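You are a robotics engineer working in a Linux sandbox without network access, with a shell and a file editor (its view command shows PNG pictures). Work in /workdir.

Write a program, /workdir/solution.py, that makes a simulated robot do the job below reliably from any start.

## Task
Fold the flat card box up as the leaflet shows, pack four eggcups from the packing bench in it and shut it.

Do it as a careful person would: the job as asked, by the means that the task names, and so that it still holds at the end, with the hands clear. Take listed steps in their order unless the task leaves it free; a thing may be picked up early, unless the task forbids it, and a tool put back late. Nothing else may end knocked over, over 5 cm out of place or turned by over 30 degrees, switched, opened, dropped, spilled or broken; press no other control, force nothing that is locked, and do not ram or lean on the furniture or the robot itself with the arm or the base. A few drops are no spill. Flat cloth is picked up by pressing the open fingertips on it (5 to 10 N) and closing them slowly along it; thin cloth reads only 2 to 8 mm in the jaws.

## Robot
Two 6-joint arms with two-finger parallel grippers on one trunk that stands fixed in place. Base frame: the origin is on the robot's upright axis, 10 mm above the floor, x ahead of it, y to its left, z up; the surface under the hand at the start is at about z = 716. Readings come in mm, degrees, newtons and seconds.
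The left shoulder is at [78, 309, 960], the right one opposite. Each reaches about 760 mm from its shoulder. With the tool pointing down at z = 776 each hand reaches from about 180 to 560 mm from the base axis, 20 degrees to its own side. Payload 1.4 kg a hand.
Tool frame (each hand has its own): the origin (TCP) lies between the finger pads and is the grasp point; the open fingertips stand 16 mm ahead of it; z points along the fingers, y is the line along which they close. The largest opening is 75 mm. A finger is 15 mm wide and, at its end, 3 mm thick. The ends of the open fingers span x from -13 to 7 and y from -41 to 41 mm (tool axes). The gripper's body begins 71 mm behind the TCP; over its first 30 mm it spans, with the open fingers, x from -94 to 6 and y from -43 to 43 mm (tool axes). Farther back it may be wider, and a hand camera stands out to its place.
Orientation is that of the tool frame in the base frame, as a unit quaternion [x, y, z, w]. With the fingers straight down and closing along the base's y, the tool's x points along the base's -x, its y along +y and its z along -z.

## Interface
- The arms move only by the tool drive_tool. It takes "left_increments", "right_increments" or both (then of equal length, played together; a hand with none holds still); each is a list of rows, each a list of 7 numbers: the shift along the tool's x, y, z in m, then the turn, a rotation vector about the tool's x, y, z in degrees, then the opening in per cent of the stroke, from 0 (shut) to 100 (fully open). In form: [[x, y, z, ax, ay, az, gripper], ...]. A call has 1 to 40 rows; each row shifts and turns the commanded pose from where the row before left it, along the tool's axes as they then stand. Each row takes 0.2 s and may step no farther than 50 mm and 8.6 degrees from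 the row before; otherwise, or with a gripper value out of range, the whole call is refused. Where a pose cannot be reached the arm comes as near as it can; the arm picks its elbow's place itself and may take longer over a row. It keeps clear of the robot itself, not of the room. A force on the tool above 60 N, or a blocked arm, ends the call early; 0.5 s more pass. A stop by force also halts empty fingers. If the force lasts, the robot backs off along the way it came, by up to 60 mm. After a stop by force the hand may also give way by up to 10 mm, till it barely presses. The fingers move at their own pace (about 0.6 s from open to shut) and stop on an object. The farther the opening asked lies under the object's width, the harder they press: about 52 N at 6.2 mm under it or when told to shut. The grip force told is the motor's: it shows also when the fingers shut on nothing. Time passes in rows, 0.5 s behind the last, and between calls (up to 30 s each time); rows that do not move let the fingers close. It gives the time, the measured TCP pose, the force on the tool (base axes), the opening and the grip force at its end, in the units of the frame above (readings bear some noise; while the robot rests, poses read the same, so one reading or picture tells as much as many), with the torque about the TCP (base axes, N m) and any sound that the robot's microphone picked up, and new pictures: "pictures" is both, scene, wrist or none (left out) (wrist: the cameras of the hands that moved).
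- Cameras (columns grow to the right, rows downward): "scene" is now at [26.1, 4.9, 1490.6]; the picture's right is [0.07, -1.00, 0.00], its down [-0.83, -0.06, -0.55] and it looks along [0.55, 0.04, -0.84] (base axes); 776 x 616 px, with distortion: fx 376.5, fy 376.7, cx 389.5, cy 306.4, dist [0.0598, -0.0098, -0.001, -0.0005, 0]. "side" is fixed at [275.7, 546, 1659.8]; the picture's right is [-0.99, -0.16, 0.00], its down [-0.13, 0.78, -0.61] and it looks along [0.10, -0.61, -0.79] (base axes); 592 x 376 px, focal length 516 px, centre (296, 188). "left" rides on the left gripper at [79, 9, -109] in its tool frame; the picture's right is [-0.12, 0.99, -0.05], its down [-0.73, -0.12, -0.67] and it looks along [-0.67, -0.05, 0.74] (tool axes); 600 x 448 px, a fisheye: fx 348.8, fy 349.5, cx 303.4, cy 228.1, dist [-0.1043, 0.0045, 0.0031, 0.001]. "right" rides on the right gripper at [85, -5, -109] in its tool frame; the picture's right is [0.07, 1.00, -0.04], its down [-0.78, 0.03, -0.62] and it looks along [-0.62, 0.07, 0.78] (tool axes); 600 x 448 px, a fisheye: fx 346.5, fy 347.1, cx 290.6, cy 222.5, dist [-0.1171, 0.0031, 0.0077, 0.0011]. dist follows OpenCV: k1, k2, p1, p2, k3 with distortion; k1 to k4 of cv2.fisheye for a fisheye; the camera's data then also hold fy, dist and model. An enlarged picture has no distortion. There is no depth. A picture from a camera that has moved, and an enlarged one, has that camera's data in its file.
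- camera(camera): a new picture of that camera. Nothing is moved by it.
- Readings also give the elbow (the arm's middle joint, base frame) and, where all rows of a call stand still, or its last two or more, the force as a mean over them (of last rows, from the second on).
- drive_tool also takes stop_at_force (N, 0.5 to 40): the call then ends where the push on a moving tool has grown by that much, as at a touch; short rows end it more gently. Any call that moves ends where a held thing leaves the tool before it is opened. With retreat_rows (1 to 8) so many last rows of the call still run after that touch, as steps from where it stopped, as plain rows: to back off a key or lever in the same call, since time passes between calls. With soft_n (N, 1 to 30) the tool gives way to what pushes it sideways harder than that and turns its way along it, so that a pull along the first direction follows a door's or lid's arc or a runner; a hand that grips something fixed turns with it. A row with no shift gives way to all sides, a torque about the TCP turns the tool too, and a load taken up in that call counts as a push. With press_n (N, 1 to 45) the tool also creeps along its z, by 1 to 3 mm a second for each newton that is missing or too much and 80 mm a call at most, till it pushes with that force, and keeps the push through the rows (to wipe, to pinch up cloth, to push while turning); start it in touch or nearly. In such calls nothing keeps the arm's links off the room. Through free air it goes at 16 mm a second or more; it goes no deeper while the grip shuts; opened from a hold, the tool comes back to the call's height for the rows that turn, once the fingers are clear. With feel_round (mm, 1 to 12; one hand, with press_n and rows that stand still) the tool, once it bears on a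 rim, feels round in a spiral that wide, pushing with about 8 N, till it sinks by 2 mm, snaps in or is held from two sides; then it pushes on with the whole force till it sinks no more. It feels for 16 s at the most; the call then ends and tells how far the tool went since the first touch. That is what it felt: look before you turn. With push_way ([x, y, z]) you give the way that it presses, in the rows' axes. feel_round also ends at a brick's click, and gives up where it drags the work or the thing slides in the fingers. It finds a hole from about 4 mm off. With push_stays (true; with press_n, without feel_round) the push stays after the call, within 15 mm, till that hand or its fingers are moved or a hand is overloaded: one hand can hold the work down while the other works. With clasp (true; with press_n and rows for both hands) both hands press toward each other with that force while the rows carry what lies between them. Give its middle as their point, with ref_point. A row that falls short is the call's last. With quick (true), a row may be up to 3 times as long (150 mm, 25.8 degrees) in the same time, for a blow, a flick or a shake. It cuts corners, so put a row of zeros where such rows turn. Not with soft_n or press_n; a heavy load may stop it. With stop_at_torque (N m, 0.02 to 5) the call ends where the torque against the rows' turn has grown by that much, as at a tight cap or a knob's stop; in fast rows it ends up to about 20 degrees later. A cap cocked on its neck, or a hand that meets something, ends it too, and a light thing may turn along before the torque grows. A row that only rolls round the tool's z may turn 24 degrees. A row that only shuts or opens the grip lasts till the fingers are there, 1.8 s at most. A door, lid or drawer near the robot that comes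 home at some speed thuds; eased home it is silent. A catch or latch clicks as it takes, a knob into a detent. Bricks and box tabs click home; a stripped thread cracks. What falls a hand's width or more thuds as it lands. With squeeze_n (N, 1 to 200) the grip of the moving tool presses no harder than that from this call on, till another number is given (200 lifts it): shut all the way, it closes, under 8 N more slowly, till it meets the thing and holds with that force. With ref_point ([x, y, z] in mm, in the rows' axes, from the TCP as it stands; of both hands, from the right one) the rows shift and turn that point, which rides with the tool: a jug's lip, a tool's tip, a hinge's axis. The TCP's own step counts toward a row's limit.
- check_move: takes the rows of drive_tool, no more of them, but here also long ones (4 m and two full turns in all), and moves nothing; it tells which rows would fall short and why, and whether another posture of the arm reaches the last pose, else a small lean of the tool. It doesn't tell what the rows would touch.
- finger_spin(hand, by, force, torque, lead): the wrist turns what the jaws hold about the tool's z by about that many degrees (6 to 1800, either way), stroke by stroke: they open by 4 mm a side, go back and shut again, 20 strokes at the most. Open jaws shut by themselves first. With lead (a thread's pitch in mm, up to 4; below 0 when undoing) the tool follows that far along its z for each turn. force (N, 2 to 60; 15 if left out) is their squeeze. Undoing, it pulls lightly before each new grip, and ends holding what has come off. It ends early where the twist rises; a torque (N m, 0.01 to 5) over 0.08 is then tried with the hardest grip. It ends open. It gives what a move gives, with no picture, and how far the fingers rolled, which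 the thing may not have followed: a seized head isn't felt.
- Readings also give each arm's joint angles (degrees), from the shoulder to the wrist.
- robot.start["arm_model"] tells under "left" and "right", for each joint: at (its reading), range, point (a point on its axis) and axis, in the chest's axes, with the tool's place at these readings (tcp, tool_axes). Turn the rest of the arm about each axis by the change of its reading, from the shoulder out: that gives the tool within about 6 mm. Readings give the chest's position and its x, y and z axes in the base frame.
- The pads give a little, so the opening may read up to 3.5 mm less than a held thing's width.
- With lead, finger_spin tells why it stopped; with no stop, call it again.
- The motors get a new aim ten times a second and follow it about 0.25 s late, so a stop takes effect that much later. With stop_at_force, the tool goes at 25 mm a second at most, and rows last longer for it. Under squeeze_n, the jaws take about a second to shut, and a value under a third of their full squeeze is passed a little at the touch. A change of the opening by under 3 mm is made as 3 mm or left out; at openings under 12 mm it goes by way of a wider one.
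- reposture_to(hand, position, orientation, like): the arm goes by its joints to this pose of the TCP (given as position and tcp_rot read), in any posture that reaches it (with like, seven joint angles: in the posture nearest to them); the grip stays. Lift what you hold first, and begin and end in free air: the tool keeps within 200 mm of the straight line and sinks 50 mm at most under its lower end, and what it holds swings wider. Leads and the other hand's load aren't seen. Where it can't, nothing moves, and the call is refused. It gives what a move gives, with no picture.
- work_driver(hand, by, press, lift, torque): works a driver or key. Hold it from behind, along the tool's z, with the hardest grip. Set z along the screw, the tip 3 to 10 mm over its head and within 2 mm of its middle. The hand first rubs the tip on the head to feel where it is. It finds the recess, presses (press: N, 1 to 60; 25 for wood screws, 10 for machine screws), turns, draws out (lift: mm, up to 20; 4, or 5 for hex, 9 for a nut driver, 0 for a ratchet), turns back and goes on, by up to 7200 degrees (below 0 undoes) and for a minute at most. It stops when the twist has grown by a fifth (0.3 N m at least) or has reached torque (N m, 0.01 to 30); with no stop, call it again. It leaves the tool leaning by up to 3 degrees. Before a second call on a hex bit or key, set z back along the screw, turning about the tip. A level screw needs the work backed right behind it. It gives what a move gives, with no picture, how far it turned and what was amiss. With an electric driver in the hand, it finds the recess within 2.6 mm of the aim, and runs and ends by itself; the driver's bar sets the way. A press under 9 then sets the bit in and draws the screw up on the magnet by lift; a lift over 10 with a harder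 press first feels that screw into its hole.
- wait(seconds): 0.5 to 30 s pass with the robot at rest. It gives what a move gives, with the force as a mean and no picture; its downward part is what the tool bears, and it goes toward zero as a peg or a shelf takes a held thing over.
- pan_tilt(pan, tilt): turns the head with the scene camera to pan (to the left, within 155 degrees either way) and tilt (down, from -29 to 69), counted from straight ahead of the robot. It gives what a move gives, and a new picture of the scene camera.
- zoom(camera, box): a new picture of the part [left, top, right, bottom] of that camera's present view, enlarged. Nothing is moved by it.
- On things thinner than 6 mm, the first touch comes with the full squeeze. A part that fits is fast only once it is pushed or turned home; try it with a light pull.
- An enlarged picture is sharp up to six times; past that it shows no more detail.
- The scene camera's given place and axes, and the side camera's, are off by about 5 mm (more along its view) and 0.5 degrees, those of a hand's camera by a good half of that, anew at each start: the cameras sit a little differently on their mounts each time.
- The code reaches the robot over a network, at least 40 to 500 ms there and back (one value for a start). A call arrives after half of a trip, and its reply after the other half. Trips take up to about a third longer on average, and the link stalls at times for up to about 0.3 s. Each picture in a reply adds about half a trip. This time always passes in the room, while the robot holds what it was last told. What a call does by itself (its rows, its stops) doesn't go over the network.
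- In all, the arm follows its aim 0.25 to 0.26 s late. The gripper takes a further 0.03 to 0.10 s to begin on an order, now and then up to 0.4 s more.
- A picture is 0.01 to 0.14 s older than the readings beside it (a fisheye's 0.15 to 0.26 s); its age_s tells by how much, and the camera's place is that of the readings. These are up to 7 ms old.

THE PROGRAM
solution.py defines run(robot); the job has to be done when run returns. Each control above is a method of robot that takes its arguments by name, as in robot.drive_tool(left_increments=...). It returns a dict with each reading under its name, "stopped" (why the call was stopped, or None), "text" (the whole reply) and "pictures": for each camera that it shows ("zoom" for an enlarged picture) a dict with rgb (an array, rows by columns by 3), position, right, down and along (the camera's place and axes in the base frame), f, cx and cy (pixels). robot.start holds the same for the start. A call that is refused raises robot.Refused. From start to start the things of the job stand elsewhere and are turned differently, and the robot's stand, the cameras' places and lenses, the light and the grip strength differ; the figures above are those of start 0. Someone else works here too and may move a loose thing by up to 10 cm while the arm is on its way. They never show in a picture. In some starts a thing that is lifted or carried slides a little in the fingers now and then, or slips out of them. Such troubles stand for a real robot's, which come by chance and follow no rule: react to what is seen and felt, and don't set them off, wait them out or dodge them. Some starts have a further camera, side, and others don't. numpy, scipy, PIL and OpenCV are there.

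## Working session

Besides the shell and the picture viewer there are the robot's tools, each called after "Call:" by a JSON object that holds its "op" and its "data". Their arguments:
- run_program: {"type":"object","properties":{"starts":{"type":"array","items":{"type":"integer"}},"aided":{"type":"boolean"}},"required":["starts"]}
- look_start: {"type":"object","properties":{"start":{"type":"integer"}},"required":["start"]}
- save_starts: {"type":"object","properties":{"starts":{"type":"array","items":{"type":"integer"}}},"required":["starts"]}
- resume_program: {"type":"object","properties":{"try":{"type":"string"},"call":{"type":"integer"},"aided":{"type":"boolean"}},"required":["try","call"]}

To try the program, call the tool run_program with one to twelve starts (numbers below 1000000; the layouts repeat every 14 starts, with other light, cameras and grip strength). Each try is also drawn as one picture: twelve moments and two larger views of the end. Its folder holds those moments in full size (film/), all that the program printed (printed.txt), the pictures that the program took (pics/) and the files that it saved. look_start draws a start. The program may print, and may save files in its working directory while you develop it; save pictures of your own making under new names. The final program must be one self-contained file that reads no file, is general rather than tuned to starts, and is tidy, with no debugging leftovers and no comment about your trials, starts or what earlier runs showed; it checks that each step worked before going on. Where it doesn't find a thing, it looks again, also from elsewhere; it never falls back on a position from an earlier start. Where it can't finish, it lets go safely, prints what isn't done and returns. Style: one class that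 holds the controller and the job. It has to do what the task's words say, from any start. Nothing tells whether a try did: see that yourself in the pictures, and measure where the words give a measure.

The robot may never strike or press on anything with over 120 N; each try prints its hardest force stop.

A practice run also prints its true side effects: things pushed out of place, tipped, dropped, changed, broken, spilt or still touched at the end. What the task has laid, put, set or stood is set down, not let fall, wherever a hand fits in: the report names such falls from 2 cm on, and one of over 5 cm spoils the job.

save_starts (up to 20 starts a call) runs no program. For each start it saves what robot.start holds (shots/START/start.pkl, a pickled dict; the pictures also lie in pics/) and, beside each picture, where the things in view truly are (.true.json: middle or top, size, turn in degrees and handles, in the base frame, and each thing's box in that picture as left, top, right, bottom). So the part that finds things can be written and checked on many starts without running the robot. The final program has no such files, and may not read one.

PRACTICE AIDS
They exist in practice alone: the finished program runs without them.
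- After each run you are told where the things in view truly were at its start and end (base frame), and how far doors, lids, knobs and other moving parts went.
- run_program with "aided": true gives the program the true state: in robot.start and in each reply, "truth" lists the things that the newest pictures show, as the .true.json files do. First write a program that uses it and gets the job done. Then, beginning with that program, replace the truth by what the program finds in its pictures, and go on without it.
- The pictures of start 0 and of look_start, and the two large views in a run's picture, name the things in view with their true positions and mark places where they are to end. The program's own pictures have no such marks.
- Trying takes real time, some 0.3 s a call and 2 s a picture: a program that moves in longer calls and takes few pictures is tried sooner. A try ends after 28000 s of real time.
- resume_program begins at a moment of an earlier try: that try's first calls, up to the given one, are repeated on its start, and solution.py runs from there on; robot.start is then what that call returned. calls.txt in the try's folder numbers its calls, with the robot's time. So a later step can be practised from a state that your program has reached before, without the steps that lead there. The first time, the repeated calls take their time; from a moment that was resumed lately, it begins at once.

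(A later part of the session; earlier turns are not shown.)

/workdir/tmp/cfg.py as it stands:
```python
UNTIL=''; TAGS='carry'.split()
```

```bash
cd /workdir && cat src/d_see.py
```

```text
    # ------------------------------------------------------------------ the estimate

    def frames(self, state=None):
        """For each panel, the turn and shift that take points of the flat blank to the room."""
        state = self.state if state is None else state
        frames = {"floor": (turn(state[BOX[3]] * EZ), state[BOX[:3]])}
        for name in CREASES:
            parent, pivot, axis, _ = PANELS[name]
            pivot, step = np.array([*pivot, THICK / 2]), turn(np.array([*axis, 0]) * state[FOLD[name]])
            axes, shift = frames[parent]
            frames[name] = (axes @ step, shift + axes @ (pivot - step @ pivot))
        return frames

    def spot(self, x, y, z=0.0):
        """A point of the box frame in the room."""
        return self.state[BOX[:3]] + turn(self.state[BOX[3]] * EZ) @ [x, y, z]

    def shoot(self, camera, box=None, head=None):
        """A new picture, with what is needed to tell where it was truly taken from."""
        if box is not None:
            picture = self.call("zoom", camera=camera, box=[int(v) for v in box])["pictures"]["zoom"]
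        elif head is not None:
            picture = self.call("pan_tilt", pan=head[0], tilt=head[1])["pictures"][camera]
        else:
            picture = self.call("camera", camera=camera)["pictures"][camera]
        place = np.array(picture["position"], float)
        axes = Rotation.from_matrix(np.array([picture["right"], picture["down"], picture["along"]]).T).as_matrix()
        red = cv2.GaussianBlur(picture["rgb"][..., 0].astype(np.float32), (0, 0), 0.9)
        picture = dict(picture, camera=camera, told=(place, axes), red=red)
        if camera in HANDS:
            tcp, tool = self.read_pose(camera)
            picture.update(q=self.posture(camera), told=(tool.T @ (place - tcp), tool.T @ axes))
        picture["arms"] = {hand: (self.posture(hand), self.reply[hand + "_opening"]) for hand in HANDS}
        return picture

    def eye(self, picture):
        """A picture's true place and axes, and how these shift and turn with the unknowns."""
        camera, (place, axes) = picture["camera"], picture["told"]
        error = self.state[MOUNT[camera]] + picture.get("jitter", self.state[JITTER])
        place, axes = place + axes @ error[:3], axes @ turn(error[3:])
        slopes = np.zeros((6, UNKNOWNS))
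        if camera in HANDS:
            tcp, tool = self.true_pose(camera, picture["q"])
            place, axes = tcp + tool @ place, tool @ axes
            slopes[:, ARM[camera]] = self.error_slopes(camera, picture["q"], place)
        slopes[:, MOUNT[camera]] = slopes[:, JITTER] = np.kron(np.eye(2), axes)
        return place, axes, slopes

    def pixels(self, picture, points):
        place, axes, _ = self.eye(picture)
        return project(picture, (points - place) @ axes)

    def pixel_slopes(self, picture, points, owners=None):
        """How the pixels of points move with the unknowns (points by 2 by unknowns); owners names their panels."""
        place, axes, slopes = self.eye(picture)
        rays = points - place
        lens = np.stack([project(picture, (rays + e / 2) @ axes) - project(picture, (rays - e / 2) @ axes)
                         for e in np.eye(3)], -1)
        moves = np.radians(np.cross(rays[:, :, None], slopes[None, 3:], axis=1)) - slopes[:3]
        if owners is not None:
            moves[:, :, BOX[:3]] += np.eye(3)
            moves[:, :, BOX[3]] += np.radians(np.cross(EZ, points - self.state[BOX[:3]]))
            for name, (turned, shift) in list(self.frames().items())[1:]:
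                riders = np.isin(owners, branch(name))
                pivot, axis = turned @ [*PANELS[name][1], THICK / 2] + shift, turned @ [*PANELS[name][2], 0]
                moves[riders, :, FOLD[name]] = np.radians(np.cross(axis, points[riders] - pivot))
        return lens @ moves

    def correct(self, prior, slopes, misses, weights):
        """One step from the present estimate to the best fit of prior and misses; gives the doubt that is left."""
        root = np.linalg.cholesky(self.doubt + 1e-9 * np.eye(UNKNOWNS))
        scaled = (slopes * np.sqrt(weights)[:, None]) @ root
        doubt = root @ np.linalg.inv(np.eye(UNKNOWNS) + scaled.T @ scaled) @ root.T
        self.state = prior + doubt @ slopes.T @ (weights * (misses + slopes @ (self.state - prior)))
        return (doubt + doubt.T) / 2

    def forget(self, unknowns, spreads, values=None):
        self.doubt[unknowns], self.doubt[:, unknowns] = 0, 0
        self.doubt[unknowns, unknowns] = np.square(spreads)
        if values is not None:
            self.state[unknowns] = values

    def arm_balls(self, picture):
        """The balls of both arms that may hide things in a picture."""
        if "balls" not in picture:
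            balls = [self.balls(hand, q, grip, self.true_pose(hand, q)) for hand, (q, grip) in picture["arms"].items()]
            picture["balls"] = np.vstack([b[:24] if hand == picture["camera"] else b for hand, b in zip(HANDS, balls)])
        return picture["balls"]

    def behind_arms(self, picture, place, points):
        balls = self.arm_balls(picture)
        centres, reach = balls[:, :3] - place, np.linalg.norm(points - place, axis=1)[:, None]
        along = unit(points - place) @ centres.T
        return ((np.sum(centres ** 2, 1) - along ** 2 < (1.15 * balls[:, 3] + 3) ** 2)
                & (along > 0) & (along < reach + 10)).any(1)

    def outline(self, picture, place, state, names):
        """The edges in view: points, ways from light to dark, tangents, panels, and which are cuts that show flutes."""
        frames, folds, rows = self.frames(state), np.r_[state[list(FOLD.values())], 90], []
        for name in (name for name in EDGES if name in names):
            (middle, flat, crease), (axes, shift) = EDGES[name], frames[name]
            middle, out = middle @ axes.T + shift, flat @ axes.T
            face = axes[:, 2] * np.sign((place - shift - THICK / 2 * axes[:, 2]) @ axes[:, 2]) + 0 * out
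            cut = (np.sum(unit(place - middle) * out, 1) > 0.5) & (out[:, 2] > 0.6) & (crease < 0)
            fluted = cut & (np.abs(flat[:, 0]) > 0.6)
            plain = ~cut & (face[:, 2] > (0.3 if name.endswith(" ear") else -0.4)) & (np.abs(folds[crease]) > 40)
            for chosen, depth, way in ((plain, THICK / 2, out), (cut, 0, -face), (cut & ~fluted, 0, face)):
                rows.append([values[chosen] for values in
                             (middle + depth * face, way, np.cross(out, face), np.full(len(out), name), fluted)])
        points, outs, _, owners, _ = columns = [np.concatenate(column) for column in zip(*rows)]
        hidden = self.behind_arms(picture, place, points)
        for i, (name, (axes, shift)) in enumerate(frames.items()):
            start, end = (points + 0.4 * outs - shift) @ axes, (place - shift) @ axes
            for level in (0, THICK):
                t = (level - start[:, 2]) / (end[2] - start[:, 2] + 1e-9)
                hidden |= (t > 1e-3) & (t < 1) & (panel_at(start + t[:, None] * (end - start)) == i) & (owners != name)
        return [column[~hidden] for column in columns]

    def contrasts(self, picture, state, names, span):
        """The edges in view (points, panels, ways across them in the picture) and their contrast at steps across."""
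        place, axes, _ = self.eye(picture)
        points, outs, tangents, owners, fluted = self.outline(picture, place, state, names)
        at, off, along = (project(picture, (points + step - place) @ axes) for step in (0, outs, tangents))
        along = unit(along - at)
        across = along[:, ::-1] * (1, -1)
        across *= np.sign(np.sum((off - at) * across, 1))[:, None]
        inside = ((at > 8) & (at < np.array(picture["red"].shape[::-1]) - 9)).all(1)
        inside &= unit(points - place) @ axes[:, 2] > 0.6
        steps = np.arange(-span - 1.5, span + 1.6, 0.25)
        strips = np.array([sample(picture["red"], (at + aside * along)[:, None] + steps[:, None] * across[:, None])
                           for aside in range(-6, 7, 2)])
        drop = strips.mean(0)[:, :-12] - strips.mean(0)[:, 12:]
        contrast = np.nan_to_num(np.where(fluted[:, None], 2 * strips.std(0)[:, 6:-6], drop))
        self.at = at[inside]  # DEV
        return points[inside], owners[inside], across[inside], steps[6:-6], contrast[inside]

    def fit(self, picture, names=PANELS):
        """Corrects the estimate by the card's edges in a picture; gives how many were found, of how many."""
        self.forget(JITTER, np.repeat((1.5, 0.3) if picture["camera"] in HANDS else (0.2, 0.02), 3), 0)
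        prior = self.state.copy()
        picture.pop("jitter", None)
        for span in (80, 54, 36, 24, 16, 10, 6, 4, 3):
            points, owners, across, steps, contrast = self.contrasts(picture, self.state, names, span)
            if len(points) < 20:
                self.state = prior
                return 0, len(points)
            slopes = np.einsum("ni,niu->nu", across, self.pixel_slopes(picture, points, owners))
            limit = np.minimum(span, 3 + 3 * np.sqrt(np.sum(slopes @ self.doubt * slopes, 1)))
            contrast *= np.abs(steps) <= limit[:, None]
            misses = steps[contrast.argmax(1)]
            found = (contrast.max(1) > 12) & (np.abs(misses) < limit - 0.3)
            guess, left = self.state, misses
            for scale in (span, span / 2, span / 4, span / 4):
                self.state = guess
                doubt = self.correct(prior, slopes, misses, found / (1 + (left / scale) ** 2) ** 2 / (2 * scale) ** 2)
                left = misses - slopes @ (self.state - guess)
        good = int(np.sum(found & (np.abs(left) < 1.5)))
        if good < max(20, 0.4 * len(points)):
            self.state = prior
            return 0, len(points)
        self.doubt, picture["jitter"], self.state[JITTER] = doubt, self.state[JITTER], 0
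        return good, len(points)

    def support(self, pictures, name, angle):
        """How well the pictures bear out the card's edges, were a crease folded to this angle."""
        state, total = self.state.copy(), 0
        state[FOLD[name]] = angle
        for picture in pictures:
            *_, steps, contrast = self.contrasts(picture, state, branch(name), 3)
            total += np.sum((np.minimum(contrast / 25, 1) * (1 - (steps / 5) ** 2)).max(1, initial=0) - 0.4)
        return total

    def measure(self, pictures, folds):
        """Measures the box's place and the folds that were worked on, which are given with their likely angles."""
        still = set(PANELS).difference(*map(branch, folds))
        self.forget([FOLD[name] for name in folds], 4, list(folds.values()))
        self.forget([FOLD[name] for name in FOLD if name not in folds], 1.5)
        self.forget(BOX[[0, 1, 3]], (8, 8, 3))
        doubt = self.doubt.copy()
        if not sum(self.fit(picture, still)[0] for picture in pictures):
            return False
        for name, likely in folds.items():
            angles = np.arange(-60 if name.endswith(" ear") else 0, min(likely + 50, 101), 2.5)
            supports = [self.support(pictures, name, angle) - min(2, abs(angle - likely) / 15) for angle in angles]
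            self.state[FOLD[name]] = angles[np.argmax(supports)]
        self.doubt = doubt
        return sum(self.fit(picture)[0] for picture in pictures) > 25

    def gauge_mount(self, hand):
        """Corrects a hand camera's place on its bracket by where it sees the fingertips over the card."""
        ahead = bearing(self.spot(0, 0) - self.model[hand]["point"][0]) - self.state[BOX[3]]
        self.visit(hand, self.way(32 * EZ - 50 * heading(ahead) - 10 * EY, down(ahead, 20, ahead), STROKE))
        whole = self.shoot(hand)
        for side in (1, -1):
            tcp, tool = self.true_pose(hand, whole["q"])
            apex = (tcp + tool @ [6.5, side * (self.reply[hand + "_opening"] / 2 + 1.5), TIP[2]])[None]
            picture = self.shoot(hand, np.tile(self.pixels(whole, apex)[0], 2) + (-52, -39, 52, 39))
            light = cv2.GaussianBlur(picture["rgb"][..., 0], (0, 0), 2)
            _, labels = cv2.connectedComponents(np.uint8(light < np.mean(np.percentile(light, (3, 70)))))
            rows, columns = np.nonzero(labels == np.bincount(labels[-1], minlength=2)[1:].argmax() + 1)
            if len(rows) < 2000:
                continue
            miss = (columns[rows < rows.min() + 15].mean(), rows.min()) - self.pixels(picture, apex)[0]
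            slopes = self.pixel_slopes(picture, apex)[0]
            slopes[:, np.r_[ARM[hand], JITTER]] = 0
            if np.linalg.norm(miss) < 200:
                self.doubt = self.correct(self.state, slopes, miss, np.full(2, 1 / 16))

    def bench_map(self, picture, lift=0.0, corner=MAP_ORIGIN, shape=(400, 800), step=2.0):
        """The picture as seen from straight above; the pixel at row r and column c shows corner + step (r, c)."""
        grid = corner + step * np.moveaxis(np.indices(shape), 0, -1)
        at = self.pixels(picture, np.dstack([grid, np.full(shape, self.state[BOX[2]] + lift)])).astype(np.float32)
        return cv2.remap(picture["rgb"].astype(np.float32), at[..., 0], at[..., 1], cv2.INTER_LINEAR)

    def corners(self):
        """The corners of each panel in the room."""
        return [np.array([(*p, THICK / 2) for p in PANELS[name][3]]) @ axes.T + shift
                for name, (axes, shift) in self.frames().items()]

    def find_box(self, picture):
        """Sets the box's place to where its shape best fits a light, yellow patch; gives that fit."""
        view, eye, middle = self.bench_map(picture), self.eye(picture)[0], self.spot(0, 0)
        yellow = cv2.copyMakeBorder(np.clip(1.5 * view[..., 0] - view[..., 2] - 0.3 * view[..., 1], 0, None),
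                                    170, 170, 170, 170, cv2.BORDER_REPLICATE)
        fits = []
        for angle in np.arange(-60, 60.1, 2.5):
            self.state[BOX[3]], shape = angle, np.zeros((381, 381), np.float32)
            for corners in self.corners():
                shadow = eye + (corners - eye) * (middle[2] - eye[2]) / (corners[:, 2:] - eye[2])
                cv2.fillPoly(shape, [np.int32(np.round((shadow - middle)[:, 1::-1] / 2)) + 190], 1)
            kernel = shape - cv2.GaussianBlur(shape, (0, 0), 6)
            _, score, _, at = cv2.minMaxLoc(cv2.matchTemplate(yellow, 2 * kernel / np.abs(kernel).sum(), cv2.TM_CCORR))
            fits.append((score, *MAP_ORIGIN + 2 * (np.array(at[::-1]) + 20), angle))
        self.forget(BOX[[0, 1, 3]], (30, 30, 5), max(fits)[1:])
        return max(fits)[0]

    def overview(self):
        """An enlarged picture of the box from the head."""
        at = self.pixels(self.scene, np.vstack(self.corners()))
        half = max(np.ptp(at, axis=0) / (2, 1.6)) + 22
        return self.shoot("scene", np.tile((at.min(0) + at.max(0)) / 2, 2) + half * np.array([-1, -0.8, 1, 0.8]))

    def find_paper(self, picture):
        """The places that white things such as the leaflet cover: as light as the card, but bluer."""
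        view = cv2.blur(self.bench_map(picture), (3, 3))[::4, ::4]
        card = sample(picture["rgb"].astype(float), self.pixels(picture, self.spot(0, 0)[None]))[0]
        white = (view[..., 1] > 0.8 * card[1]) & (view[..., 2] * card[0] > 1.15 * card[2] * view[..., 0])
        places = MAP_ORIGIN + 8 * np.argwhere(cv2.morphologyEx(np.uint8(white), cv2.MORPH_OPEN, np.ones((3, 3))))
        return np.vstack([places[places[:, 0] > 400], (1000, 0)])

    def find_cups(self, picture, middle=(480, 100), half=400):
        """The feet of the eggcups about a place, the clearest first.  Each shows as a light ring with a dark inside."""
        def shifted(image, by):
            return np.roll(image, -np.round(by[:2]).astype(int), (0, 1))

        corner = np.subtract(middle[:2], half)
        view = self.bench_map(picture, CUP_HEIGHT, corner, (2 * half, 2 * half), 1.0)
        light, rings = np.log(cv2.GaussianBlur(view[..., 1:].mean(2), (0, 0), 1.2) + 20), np.zeros((4, *view.shape[:2]))
        for out in map(heading, range(0, 360, 10)):
            ridge = np.clip(light - np.maximum(shifted(light, -6 * out) + 0.05, shifted(light, 5 * out)), -0.05, 0.2)
            rings += [shifted(ridge, radius * out) / (36 * 0.2) for radius in (20, 21.5, 23, 24.5)]
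        score, cups = cv2.GaussianBlur(rings.max(0), (0, 0), 1), []
        while score.max() > 0.3:
            at = np.unravel_index(score.argmax(), score.shape)
            self.scores = getattr(self, "scores", []) + [score.max()]  # DEV
            cups.append(np.r_[corner + at, self.state[BOX[2]]])
            cv2.circle(score, (int(at[1]), int(at[0])), 40, 0, -1)
        self.rest = score.max()  # DEV
        return cups

    def find_edge(self, picture, inward, middle, least):
        """The nearest strong, straight change of colour beyond the eggcups, as (inward normal, offset)."""
        light, edges = np.log(picture["rgb"] + 20.0), []
        for normal in map(heading, inward + np.arange(-15, 15.1, 1)):
            offsets = min(cup @ normal for cup in self.cups) - np.arange(10, 400, 2)
            along = np.cross(EZ, normal)
            points = (offsets[:, None, None] * normal + (middle @ along + np.arange(-200, 200, 4)[:, None]) * along
                      + self.state[BOX[2]] * EZ)
            strips = sample(light, self.pixels(picture, points)).reshape(len(offsets), 10, -1, 3).mean(2)
            sums = np.cumsum(np.nan_to_num(strips, nan=3), 0)
            steps = np.median(np.linalg.norm(sums[12:] - 2 * sums[6:-6] + sums[:-12], axis=2), 1) / 6
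            edges += [(step, offset - middle @ normal, normal, offset) for step, offset in zip(steps, offsets[6:] - 1)]
        least = min(least, 0.8 * max(edge[0] for edge in edges))
        strong = [edge for edge in edges if edge[0] > least]
        nearest = max(edge[1] for edge in strong)
        self.rest = max((edge for edge in strong if edge[1] > nearest - 20), key=lambda edge: edge[0])[0]  # DEV
        return max((edge for edge in strong if edge[1] > nearest - 20), key=lambda edge: edge[0])[2:]
```

```bash
cd /workdir && ls && wc -l src/* && cat mk.sh build.sh sum.sh && cat e5.py
```

```text
a1.py
a10.py
a11.py
a12.py
a13.py
a14.py
a15.py
a16.py
a17.py
a18.py
a19.py
a2.py
a3.py
a30.py
a31.py
a32.py
a4.py
a5.py
a6.py
a7.py
a8.py
a9.py
build.sh
cal4.npy
core.py
dev.py
dry.py
e1.py
e2.py
e3.py
e4.py
e5.py
e5_pack.py
e6.py
e7.py
e8.py
e9.py
ed.py
feas.py
flat.py
g1.py
geo.py
la.py
lg.sh
lib0.py
log.txt
mk.sh
mont.py
o1.py
o2.py
opt.py
pics
pr.py
pr2.py
py
runs
shots
show.sh
solution.py
src
start0
sum.sh
tmp
v1.py
v2.py
v3.py
v4.py
v5.py
v6.py
  208 src/a_base.py
  141 src/b_kin.py
  107 src/c_move.py
  287 src/d_see.py
  527 src/e_act.py
  329 src/f_job.py
 1599 total
#!/bin/bash
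# mk.sh [until] [tags at which pad() takes a hand picture]; resumed runs pick their checkpoint by themselves
cd /workdir; echo "UNTIL='$1'; TAGS='$2'.split()" > tmp/cfg.py; ./build.sh "e4.py tmp/cfg.py e5.py"
#!/bin/bash
cd /workdir; cat src/[a-y]_*.py dev.py $1 > solution.py; cat src/[a-y]_*.py > core.py; python3 -c "import ast;ast.parse(open('solution.py').read())"
#!/bin/bash
# sum.sh NNN : checkpoints reached and troubles of each start of a run
cd /workdir; for d in runs/$1_*; do echo "## $d: $(grep -o 'checkpoint [a-z_]* call [0-9]*' $d/log.txt | awk '{printf "%s %s, ", substr($2,1,9), $4}')"; grep -E 'PRINT|GAVE|Error|heard' $d/log.txt | sed 's/; the commanded pose is now the measured one//; s/a move was cut short: //; s/PRINT While//' | cut -c1-170 | uniq -c | tr -s ' ' | head -${2:-4}; done
STEPS=('get_ready','fetch_blank','gauge_arms','break_creases','raise_sides','tuck_ears','fold_front','fold_back','fold_lid','lift_lid','pack','shut')
def checkpoint(robot):
    import glob
    def far(f):
        r=pickle.load(open(f,'rb'))['reply']
        return abs(r['t']-robot.start['t'])/5+sum(np.abs(np.subtract(r[h+'_position'],robot.start[h+'_position'])).sum() for h in HANDS)
    F=[f for f in sorted(glob.glob('/workdir/runs/*/ck_*.pkl'))[::-1] if f.split('/ck_')[1][:-4] in STEPS]; f=min(F,key=far)
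    assert far(f)<40,(f,far(f),F[:3],len(F),{k:v for k,v in robot.start.items() if k=='t' or 'position' in k})
    return f
def main(robot):
    t=time.time(); FROM=checkpoint(robot) if robot.start['t']>5 else None
    b=Dev.load(robot,FROM) if FROM else Dev(robot); S=STEPS[STEPS.index(FROM.split('/ck_')[1][:-4])+1:] if FROM else STEPS
    if FROM: log('from',FROM[14:])
    b.tags=TAGS; b.watch=('front','rim','inner') if TAGS else ()
    for s in S:
        if not b.attempt(getattr(b,s)): log('GAVE UP',s); return
        b.save(s)
        if s=='get_ready': log('   edges',[(round(bearing(n)),round(d)) for n,d in b.edges],'home',b.home)
        if s==UNTIL: break
```

```bash
cd /workdir && cat src/f_job.py
```

```text
    # ------------------------------------------------------------------ the job

    def calibrate(self, hand, spots):
        """Learns an arm's errors from pictures of the flat blank, taken over these spots in various postures."""
        side, obstacles, chance = -1 if hand == "left" else 1, self.obstacles(), np.random.default_rng(0)
        self.retire(OTHER[hand])
        for x, y in spots:
            for _ in range(60):
                toward = side * chance.uniform(0, 130)
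                axes = down(toward + chance.uniform(-80, 80), chance.uniform(10, 45), toward)
                way = self.way((x, y, SAFE), axes, STROKE)
                if self.margin(hand, [way], obstacles) > 10:
                    self.swing(hand, way)
                    self.fit(self.shoot(hand))
                    break

    def glances(self):
        """Pictures from the head, turned one way after another, with both hands out of view."""
        self.let_go()
        for head in ((0, 62), (15, 55), (-20, 55)):
            self.scene = self.shoot("scene", head=head)
            yield self.scene

    def seek_box(self):
        for picture in self.glances():
            self.find_box(picture)
            self.find_box(picture)
            if self.fit(picture)[0] and self.fit(self.overview())[0]:
                return
        raise RuntimeError("the box is not to be seen")

    def seek_cups(self):
        for picture in self.glances():
            self.cups = self.find_cups(picture)[:4]
            if len(self.cups) == 4:
                return
        raise RuntimeError("four upright eggcups are not to be seen")

    def look(self, folds={}, *pictures):
        """Measures the box; if it is not where it was, looks again with the hands away, and then everywhere."""
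        if not self.measure([self.overview(), *pictures], folds):
            self.let_go()
            folds = {"back": self.state[FOLD["back"]], **folds}
            if not self.measure([self.overview(), *pictures], folds):
                self.seek_box()
                self.measure([self.overview(), *pictures], folds)

    def get_ready(self):
        """find the things and stand the eggcups aside"""
        self.seek_box()
        self.seek_cups()
        self.gauge_mount("right")
        self.calibrate("right", [(0, -60), (60, 0), (-80, 20), (-80, -80), (0, -160), (60, -80)])
        self.calibrate("left", [(0, 180), (60, 180), (-60, 180), (-40, 100)])
        self.seek_cups()
        self.look()
        self.edges = [self.find_edge(self.scene, 0, np.array([300, 80, 0]), 0.25),
                      self.find_edge(self.scene, -90, np.array([520, 300, 0]), 0.6)]
        self.paper = self.find_paper(self.scene)
        self.home = np.array([np.clip(self.paper[np.abs(self.paper[:, 1] + 75) < 285, 0].min() - 175, 370, 398), -5, 0])
        self.clear_cups()

    def fetch_blank(self):
        """slide the blank between the hands"""
        name = "far side" if self.spot(81, -50)[0] < 505 else "near side"
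        for least in (RAISED, 46):
            self.break_crease(name, least)
        self.shift(self.home)

    def gauge_arms(self):
        """gauge the arms over the blank"""
        for hand, spots in (("right", [(0, -300), (-60, -220), (80, -220), (90, -60), (90, 60), (0, 60), (-90, 60),
                                       (-90, -60), (0, -140), (0, -300)]),
                            ("left", [(0, 160), (-90, 100), (-90, -20), (0, -160), (90, -60), (90, 60), (90, 120),
                                      (0, 60), (0, -80), (0, 160)])):
            self.retire(OTHER[hand])
            self.gauge_mount(hand)
            self.calibrate(hand, spots)
        self.forget(np.r_[np.arange(BOX[0]), BOX[2]], 0)

    def unfitness(self, places):
        """How bad places are for eggcups: in the way of box or hands, near the leaflet or an edge, or far off."""
        x, y = (places - self.home[:2]).T
        depths = [0 * x, np.minimum(np.interp(y, (40, 90), (225, 200)) - x, 365 - y)]
        for *middle, angle in np.linspace(self.state[BOX[[0, 1, 3]]], self.home, 6)[1:]:
            x, y = ((places - middle) @ turn(angle * EZ)[:2, :2]).T
            depths.append(np.minimum(175 - np.abs(x), 240 - y))
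        reach = np.linalg.norm(places - self.model["left"]["point"][0, :2], axis=1)
        return (np.max(depths, 0) + np.maximum(70 - cdist(places, self.paper).min(1), 0)
                + 5 * sum(np.maximum(offset + 50 - places @ normal[:2], 0) for normal, offset in self.edges)
                + np.maximum(reach - 625, 0) + np.abs(reach - 350) / 100)

    def clear_cups(self):
        """Stands the eggcups on a free part of the bench, as far as they are not there."""
        places = np.mgrid[280:720:6, -60:560:6].reshape(2, -1).T
        for _ in range(12):
            feet, unfitness = np.array(self.cups)[:, :2], self.unfitness(places)
            for i in np.argsort(-feet[:, 0]):
                costs = unfitness + 2 * np.maximum(78 - cdist(places, np.delete(feet, i, 0)).min(1), 0)
                if self.unfitness(feet)[i] > costs.min() + 15:
                    break
            else:
                return
            place = np.r_[places[costs.argmin()], self.state[BOX[2]]]
            if self.carry(self.cups.pop(i), place):
                self.cups.append(place)
            else:
                self.seek_cups()
        raise RuntimeError("no room could be cleared on the bench")

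    def shift(self, place, slack=1.0):
        """Slides the box to a place (x, y, turn), unless it is there."""
        for again in range(5):
            if (np.abs(self.state[BOX[[0, 1, 3]]] - place) < (slack + again / 4) * np.array([8, 12, 3])).all():
                return
            self.let_go()
            self.drag(place)
            self.retire("right")
            self.look({name: self.state[FOLD[name]] for name in ("near side", "far side") if 40 < self.state[FOLD[name]] < 75})
        raise RuntimeError("the box does not slide to its place")

    def let_go(self):
        """Sets down what is held and takes the hands away, the one that presses harder last."""
        for hand in sorted(HANDS, key=lambda hand: -self.force[hand][2]):
            way, opening = self.here(hand), self.reply[hand + "_opening"]
            if self.laden and hand == "left":
                self.move({hand: [way._replace(point=np.r_[way.point[:2], self.state[BOX[2]] + 18])]}, 6)
                self.laden = False
            if opening > way.grip + 1:
                self.move({hand: [self.here(hand)._replace(force=share * way.force) for share in (0.7, 0.4, 0)]})
                self.move({hand: [self.here(hand)._replace(grip=min(STROKE, opening + 15))] * 3}, squeeze_n=200)
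            self.retire(hand)

    def fold(self, hand, name, least, folds, act, pin=None):
        """Repeats an act, with the other hand holding at pin, until the pictures show a crease's least angle."""
        for again in range(5):
            if self.state[FOLD[name]] >= least * (1 - 0.025 * max(0, again - 1)):
                return
            if again == 4:
                raise RuntimeError(f"the {name} does not stay folded")
            try:
                if pin:
                    self.pin(OTHER[hand], *pin)
                act(again)
            except RuntimeError as trouble:
                print(f"While folding the {name}: {trouble}")
                self.let_go()
            self.look(folds, *[self.view(hand, name, folds)] if name != "back" else [])

    def view(self, hand, name, folds):
        """A hand's picture of a panel from above and, if it can be had, from outside; the hand then goes away."""
        def sight(option):
            return down(*option) @ (-0.33, 0, 0.94)

        def hover(option):
            return [self.way(target - 250 * sight(option) + down(*option) @ (-82, 0, 125), down(*option), STROKE)]

        out = heading(FLAPS[name][0]) if name in FLAPS else np.zeros(3)
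        target = self.card(name, (*np.mean(PANELS[name][3], 0), 0), **folds)[0] * (1, 1, 0) - 15 * out + 15 * EZ
        ahead = bearing(self.spot(*target) - self.model[hand]["point"][0]) - self.state[BOX[3]]
        options = product(ahead + np.arange(-100, 101, 25), (0, 12, 24, 36), (ahead - 60, ahead, ahead + 60))
        options = sorted(options, key=lambda option: np.linalg.norm(sight(option) + EZ + 0.4 * out))
        self.rise(hand, 90)
        self.swing(hand, *hover(self.choose(hand, options, hover, 6)))
        picture = self.shoot(hand)
        self.retire(hand)
        return picture

    def survey(self):
        """Takes the hands away and puts the eggcups and the box back if they have been moved."""
        self.seek_cups()
        self.look()
        self.clear_cups()
        if max(self.state[FOLD["near side"]], self.state[FOLD["far side"]]) > 46:
            self.shift(self.home, 2)
        self.retire("left")

    def pin(self, hand, x, y):
        """Has one hand hold the box down, unless it does so."""
        if self.force[hand][2] > -20 or np.linalg.norm(self.here(hand).point - self.spot(x, y)) > 20:
            self.survey()
            self.hold(hand, x, y)

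    def inset(self, x, y):
        """How far a point of the box frame lies within the bench's near edge."""
        normal, offset = self.edges[0]
        return self.spot(x, y) @ normal - offset

    def break_crease(self, name, least=RAISED):
        """Raises a flat panel's edge so far that a finger can get behind it."""
        def act(again):
            if self.inset(*crease) > 17:
                self.let_go()
                self.prise(hand, name, crease, again)
            elif self.state[FOLD[name]] < RAISED:
                self.lift(hand, name)
            else:
                self.bend(hand, name, 108)

        x, y = PANELS[name][1]
        y = {"inner": 138, "far side": -70, "near side": -40, "far wing": -230, "near wing": -230}.get(name, y)
        hand, crease = "left" if y > 0 else "right", (x or np.clip(55 - self.inset(0, y), 0, 40), y)
        self.fold(hand, name, least, {name: least + 13}, act)

    def break_creases(self):
        """lift the blank's edges off the bench"""
        for name in ("inner", "far side", "far wing", "flap", "near side", "near wing"):
            self.shift(self.home, 1.8)
            self.break_crease(name)

    def raise_sides(self):
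        """raise the sides"""
        for side in ("far", "near"):
            name = side + " side"
            self.shift(self.home, 1.5)
            self.break_crease(name)
            self.fold("right", name, 86, {name: 90, side + " front ear": -28, side + " back ear": -28},
                      lambda again: self.bend("right", name, 150 + 3 * again, 11 + 2 * again, 10))

    def tuck_ears(self):
        """tuck the ears in"""
        for hand, end, along, pin in (("right", "back", -1, (10, 30)), ("left", "front", 1, (-8, -18))):
            self.shift(self.home, 1.8)
            for side, across in (("far", 1), ("near", -1)):
                name = f"{side} {end} ear"
                self.fold(hand, name, 72, {side + " side": 87, name: 85},
                          lambda again: self.tuck(hand, across, along), pin)

    def fold_front(self):
        """raise the front wall and roll the inner wall into its slots"""
        def act(again):
            if self.state[FOLD["rim"]] + self.state[FOLD["inner"]] < 43:
                self.raise_front("left")
            else:
                self.crease_hem("left")

        pin, hem = (-8, -18), [FOLD[name] for name in ("front", "rim", "inner")]
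        if not self.clicks:
            self.look()
            self.shift(self.home, 1.8)
            self.fold("left", "front", 35, {"front": 47, "inner": self.state[FOLD["inner"]]}, act, pin)
            self.fold("left", "inner", 38, {"front": 47, "inner": 48}, lambda again: self.crease_hem("left"), pin)
            self.pin("right", *pin)
            self.forget(hem, 6, (52, 35, 70))                            # how it stands if it springs open again
            self.roll_hem()
            self.latch_hem()
        if not self.clicks:
            raise RuntimeError("the tabs have not clicked into their slots")
        self.forget(hem + [FOLD[side + part] for side in ("far", "near") for part in (" side", " front ear")], 1, 90)

    def lift_lid(self):
        """raise the lid off the bench"""
        self.let_go()
        self.look({"back": 9})
        self.fold("right", "back", 6, {"back": 17}, lambda again: self.swing_back(25), (0, 5))

    def fold_back(self):
        """fold the back wall"""
        if self.inset(0, 0) < 80:
            self.home[:2] = min(435, self.edges[0][1] + 100), -15
            self.shift(self.home)
        self.break_crease("flap")
        self.pin("left", 0, 5)
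        self.swing_back(0)
        self.retire("right")
        self.look({"back": 7})

    def fold_lid(self):
        """fold the lid's wings and flap"""
        for name in ("far wing", "near wing", "flap"):
            self.break_crease(name)
        for name in ("far wing", "near wing"):
            self.fold("right", name, 91, {name: 95}, lambda again: self.bend("right", name, 165, 6, 0.5 + again))
        self.fold("right", "flap", 45, {"flap": 58}, lambda again: self.bend("right", "flap", 105))

    def pack(self):
        """set the four eggcups in the box"""
        for _ in range(9):
            self.seek_cups()
            self.look()
            self.cups.sort(key=lambda cup: (self.packed(cup), cup[0]))
            if self.packed(self.cups[0]):
                return
            cup = self.cups.pop(0)
            self.carry(cup, max((self.spot(x, y, THICK) for x in (36, -36) for y in (-37, 31)),
                                key=lambda spot: min(60, *(np.linalg.norm(spot - other) for other in self.cups))))
        raise RuntimeError("not all eggcups stand in the box")

    def is_shut(self):
        """Finds how far the lid has come over or sprung back; tells whether it is shut."""
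        self.let_go()
        lid = [FOLD["back"], FOLD["lid"], FOLD["flap"]]
        ajar, over = [self.state[lid], (33, 4, 60), (45, 22, 60), (50, 45, 60)], [(88, 80, 80), (88, 94, 85)]
        for _ in range(2):
            picture, state, doubt, fits = self.overview(), self.state, self.doubt, []
            in_sight = any(map(self.packed, self.find_cups(picture, self.spot(0, 0), 110)))
            for folds in ajar if in_sight else over:
                self.state, self.doubt = state.copy(), doubt.copy()
                self.forget(lid, 5, folds)
                self.forget(BOX[[0, 1, 3]], (8, 8, 3))
                found, sought = self.fit(picture)
                fits.append((found / max(sought, 1), self.state, self.doubt))
                log("   lid", folds, found, sought, self.state[[FOLD["back"], FOLD["lid"], FOLD["flap"]]])  # DEV
            share, self.state, self.doubt = max(fits, key=lambda fit: fit[0])
            if share:
                return self.state[FOLD["back"]] + self.state[FOLD["lid"]] > 173
            self.seek_box()
        raise RuntimeError("the lid is not to be seen")

    def shut(self):
        """shut the lid"""
        if not self.is_shut():
            self.shift(self.home, 2.5)
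            self.bring_lid()
            self.tuck_flap()
            if not self.is_shut():
                raise RuntimeError("the lid does not stay shut")

    def attempt(self, step):
        """Does a step of the job, starting it afresh after a trouble; tells whether it is done."""
        for _ in range(3):
            try:
                step()
                return True
            except (RuntimeError, self.robot.Refused) as trouble:
                print(f"While trying to {step.__doc__}: {trouble}")
                with suppress(RuntimeError, self.robot.Refused):
                    self.let_go()
        return False
```

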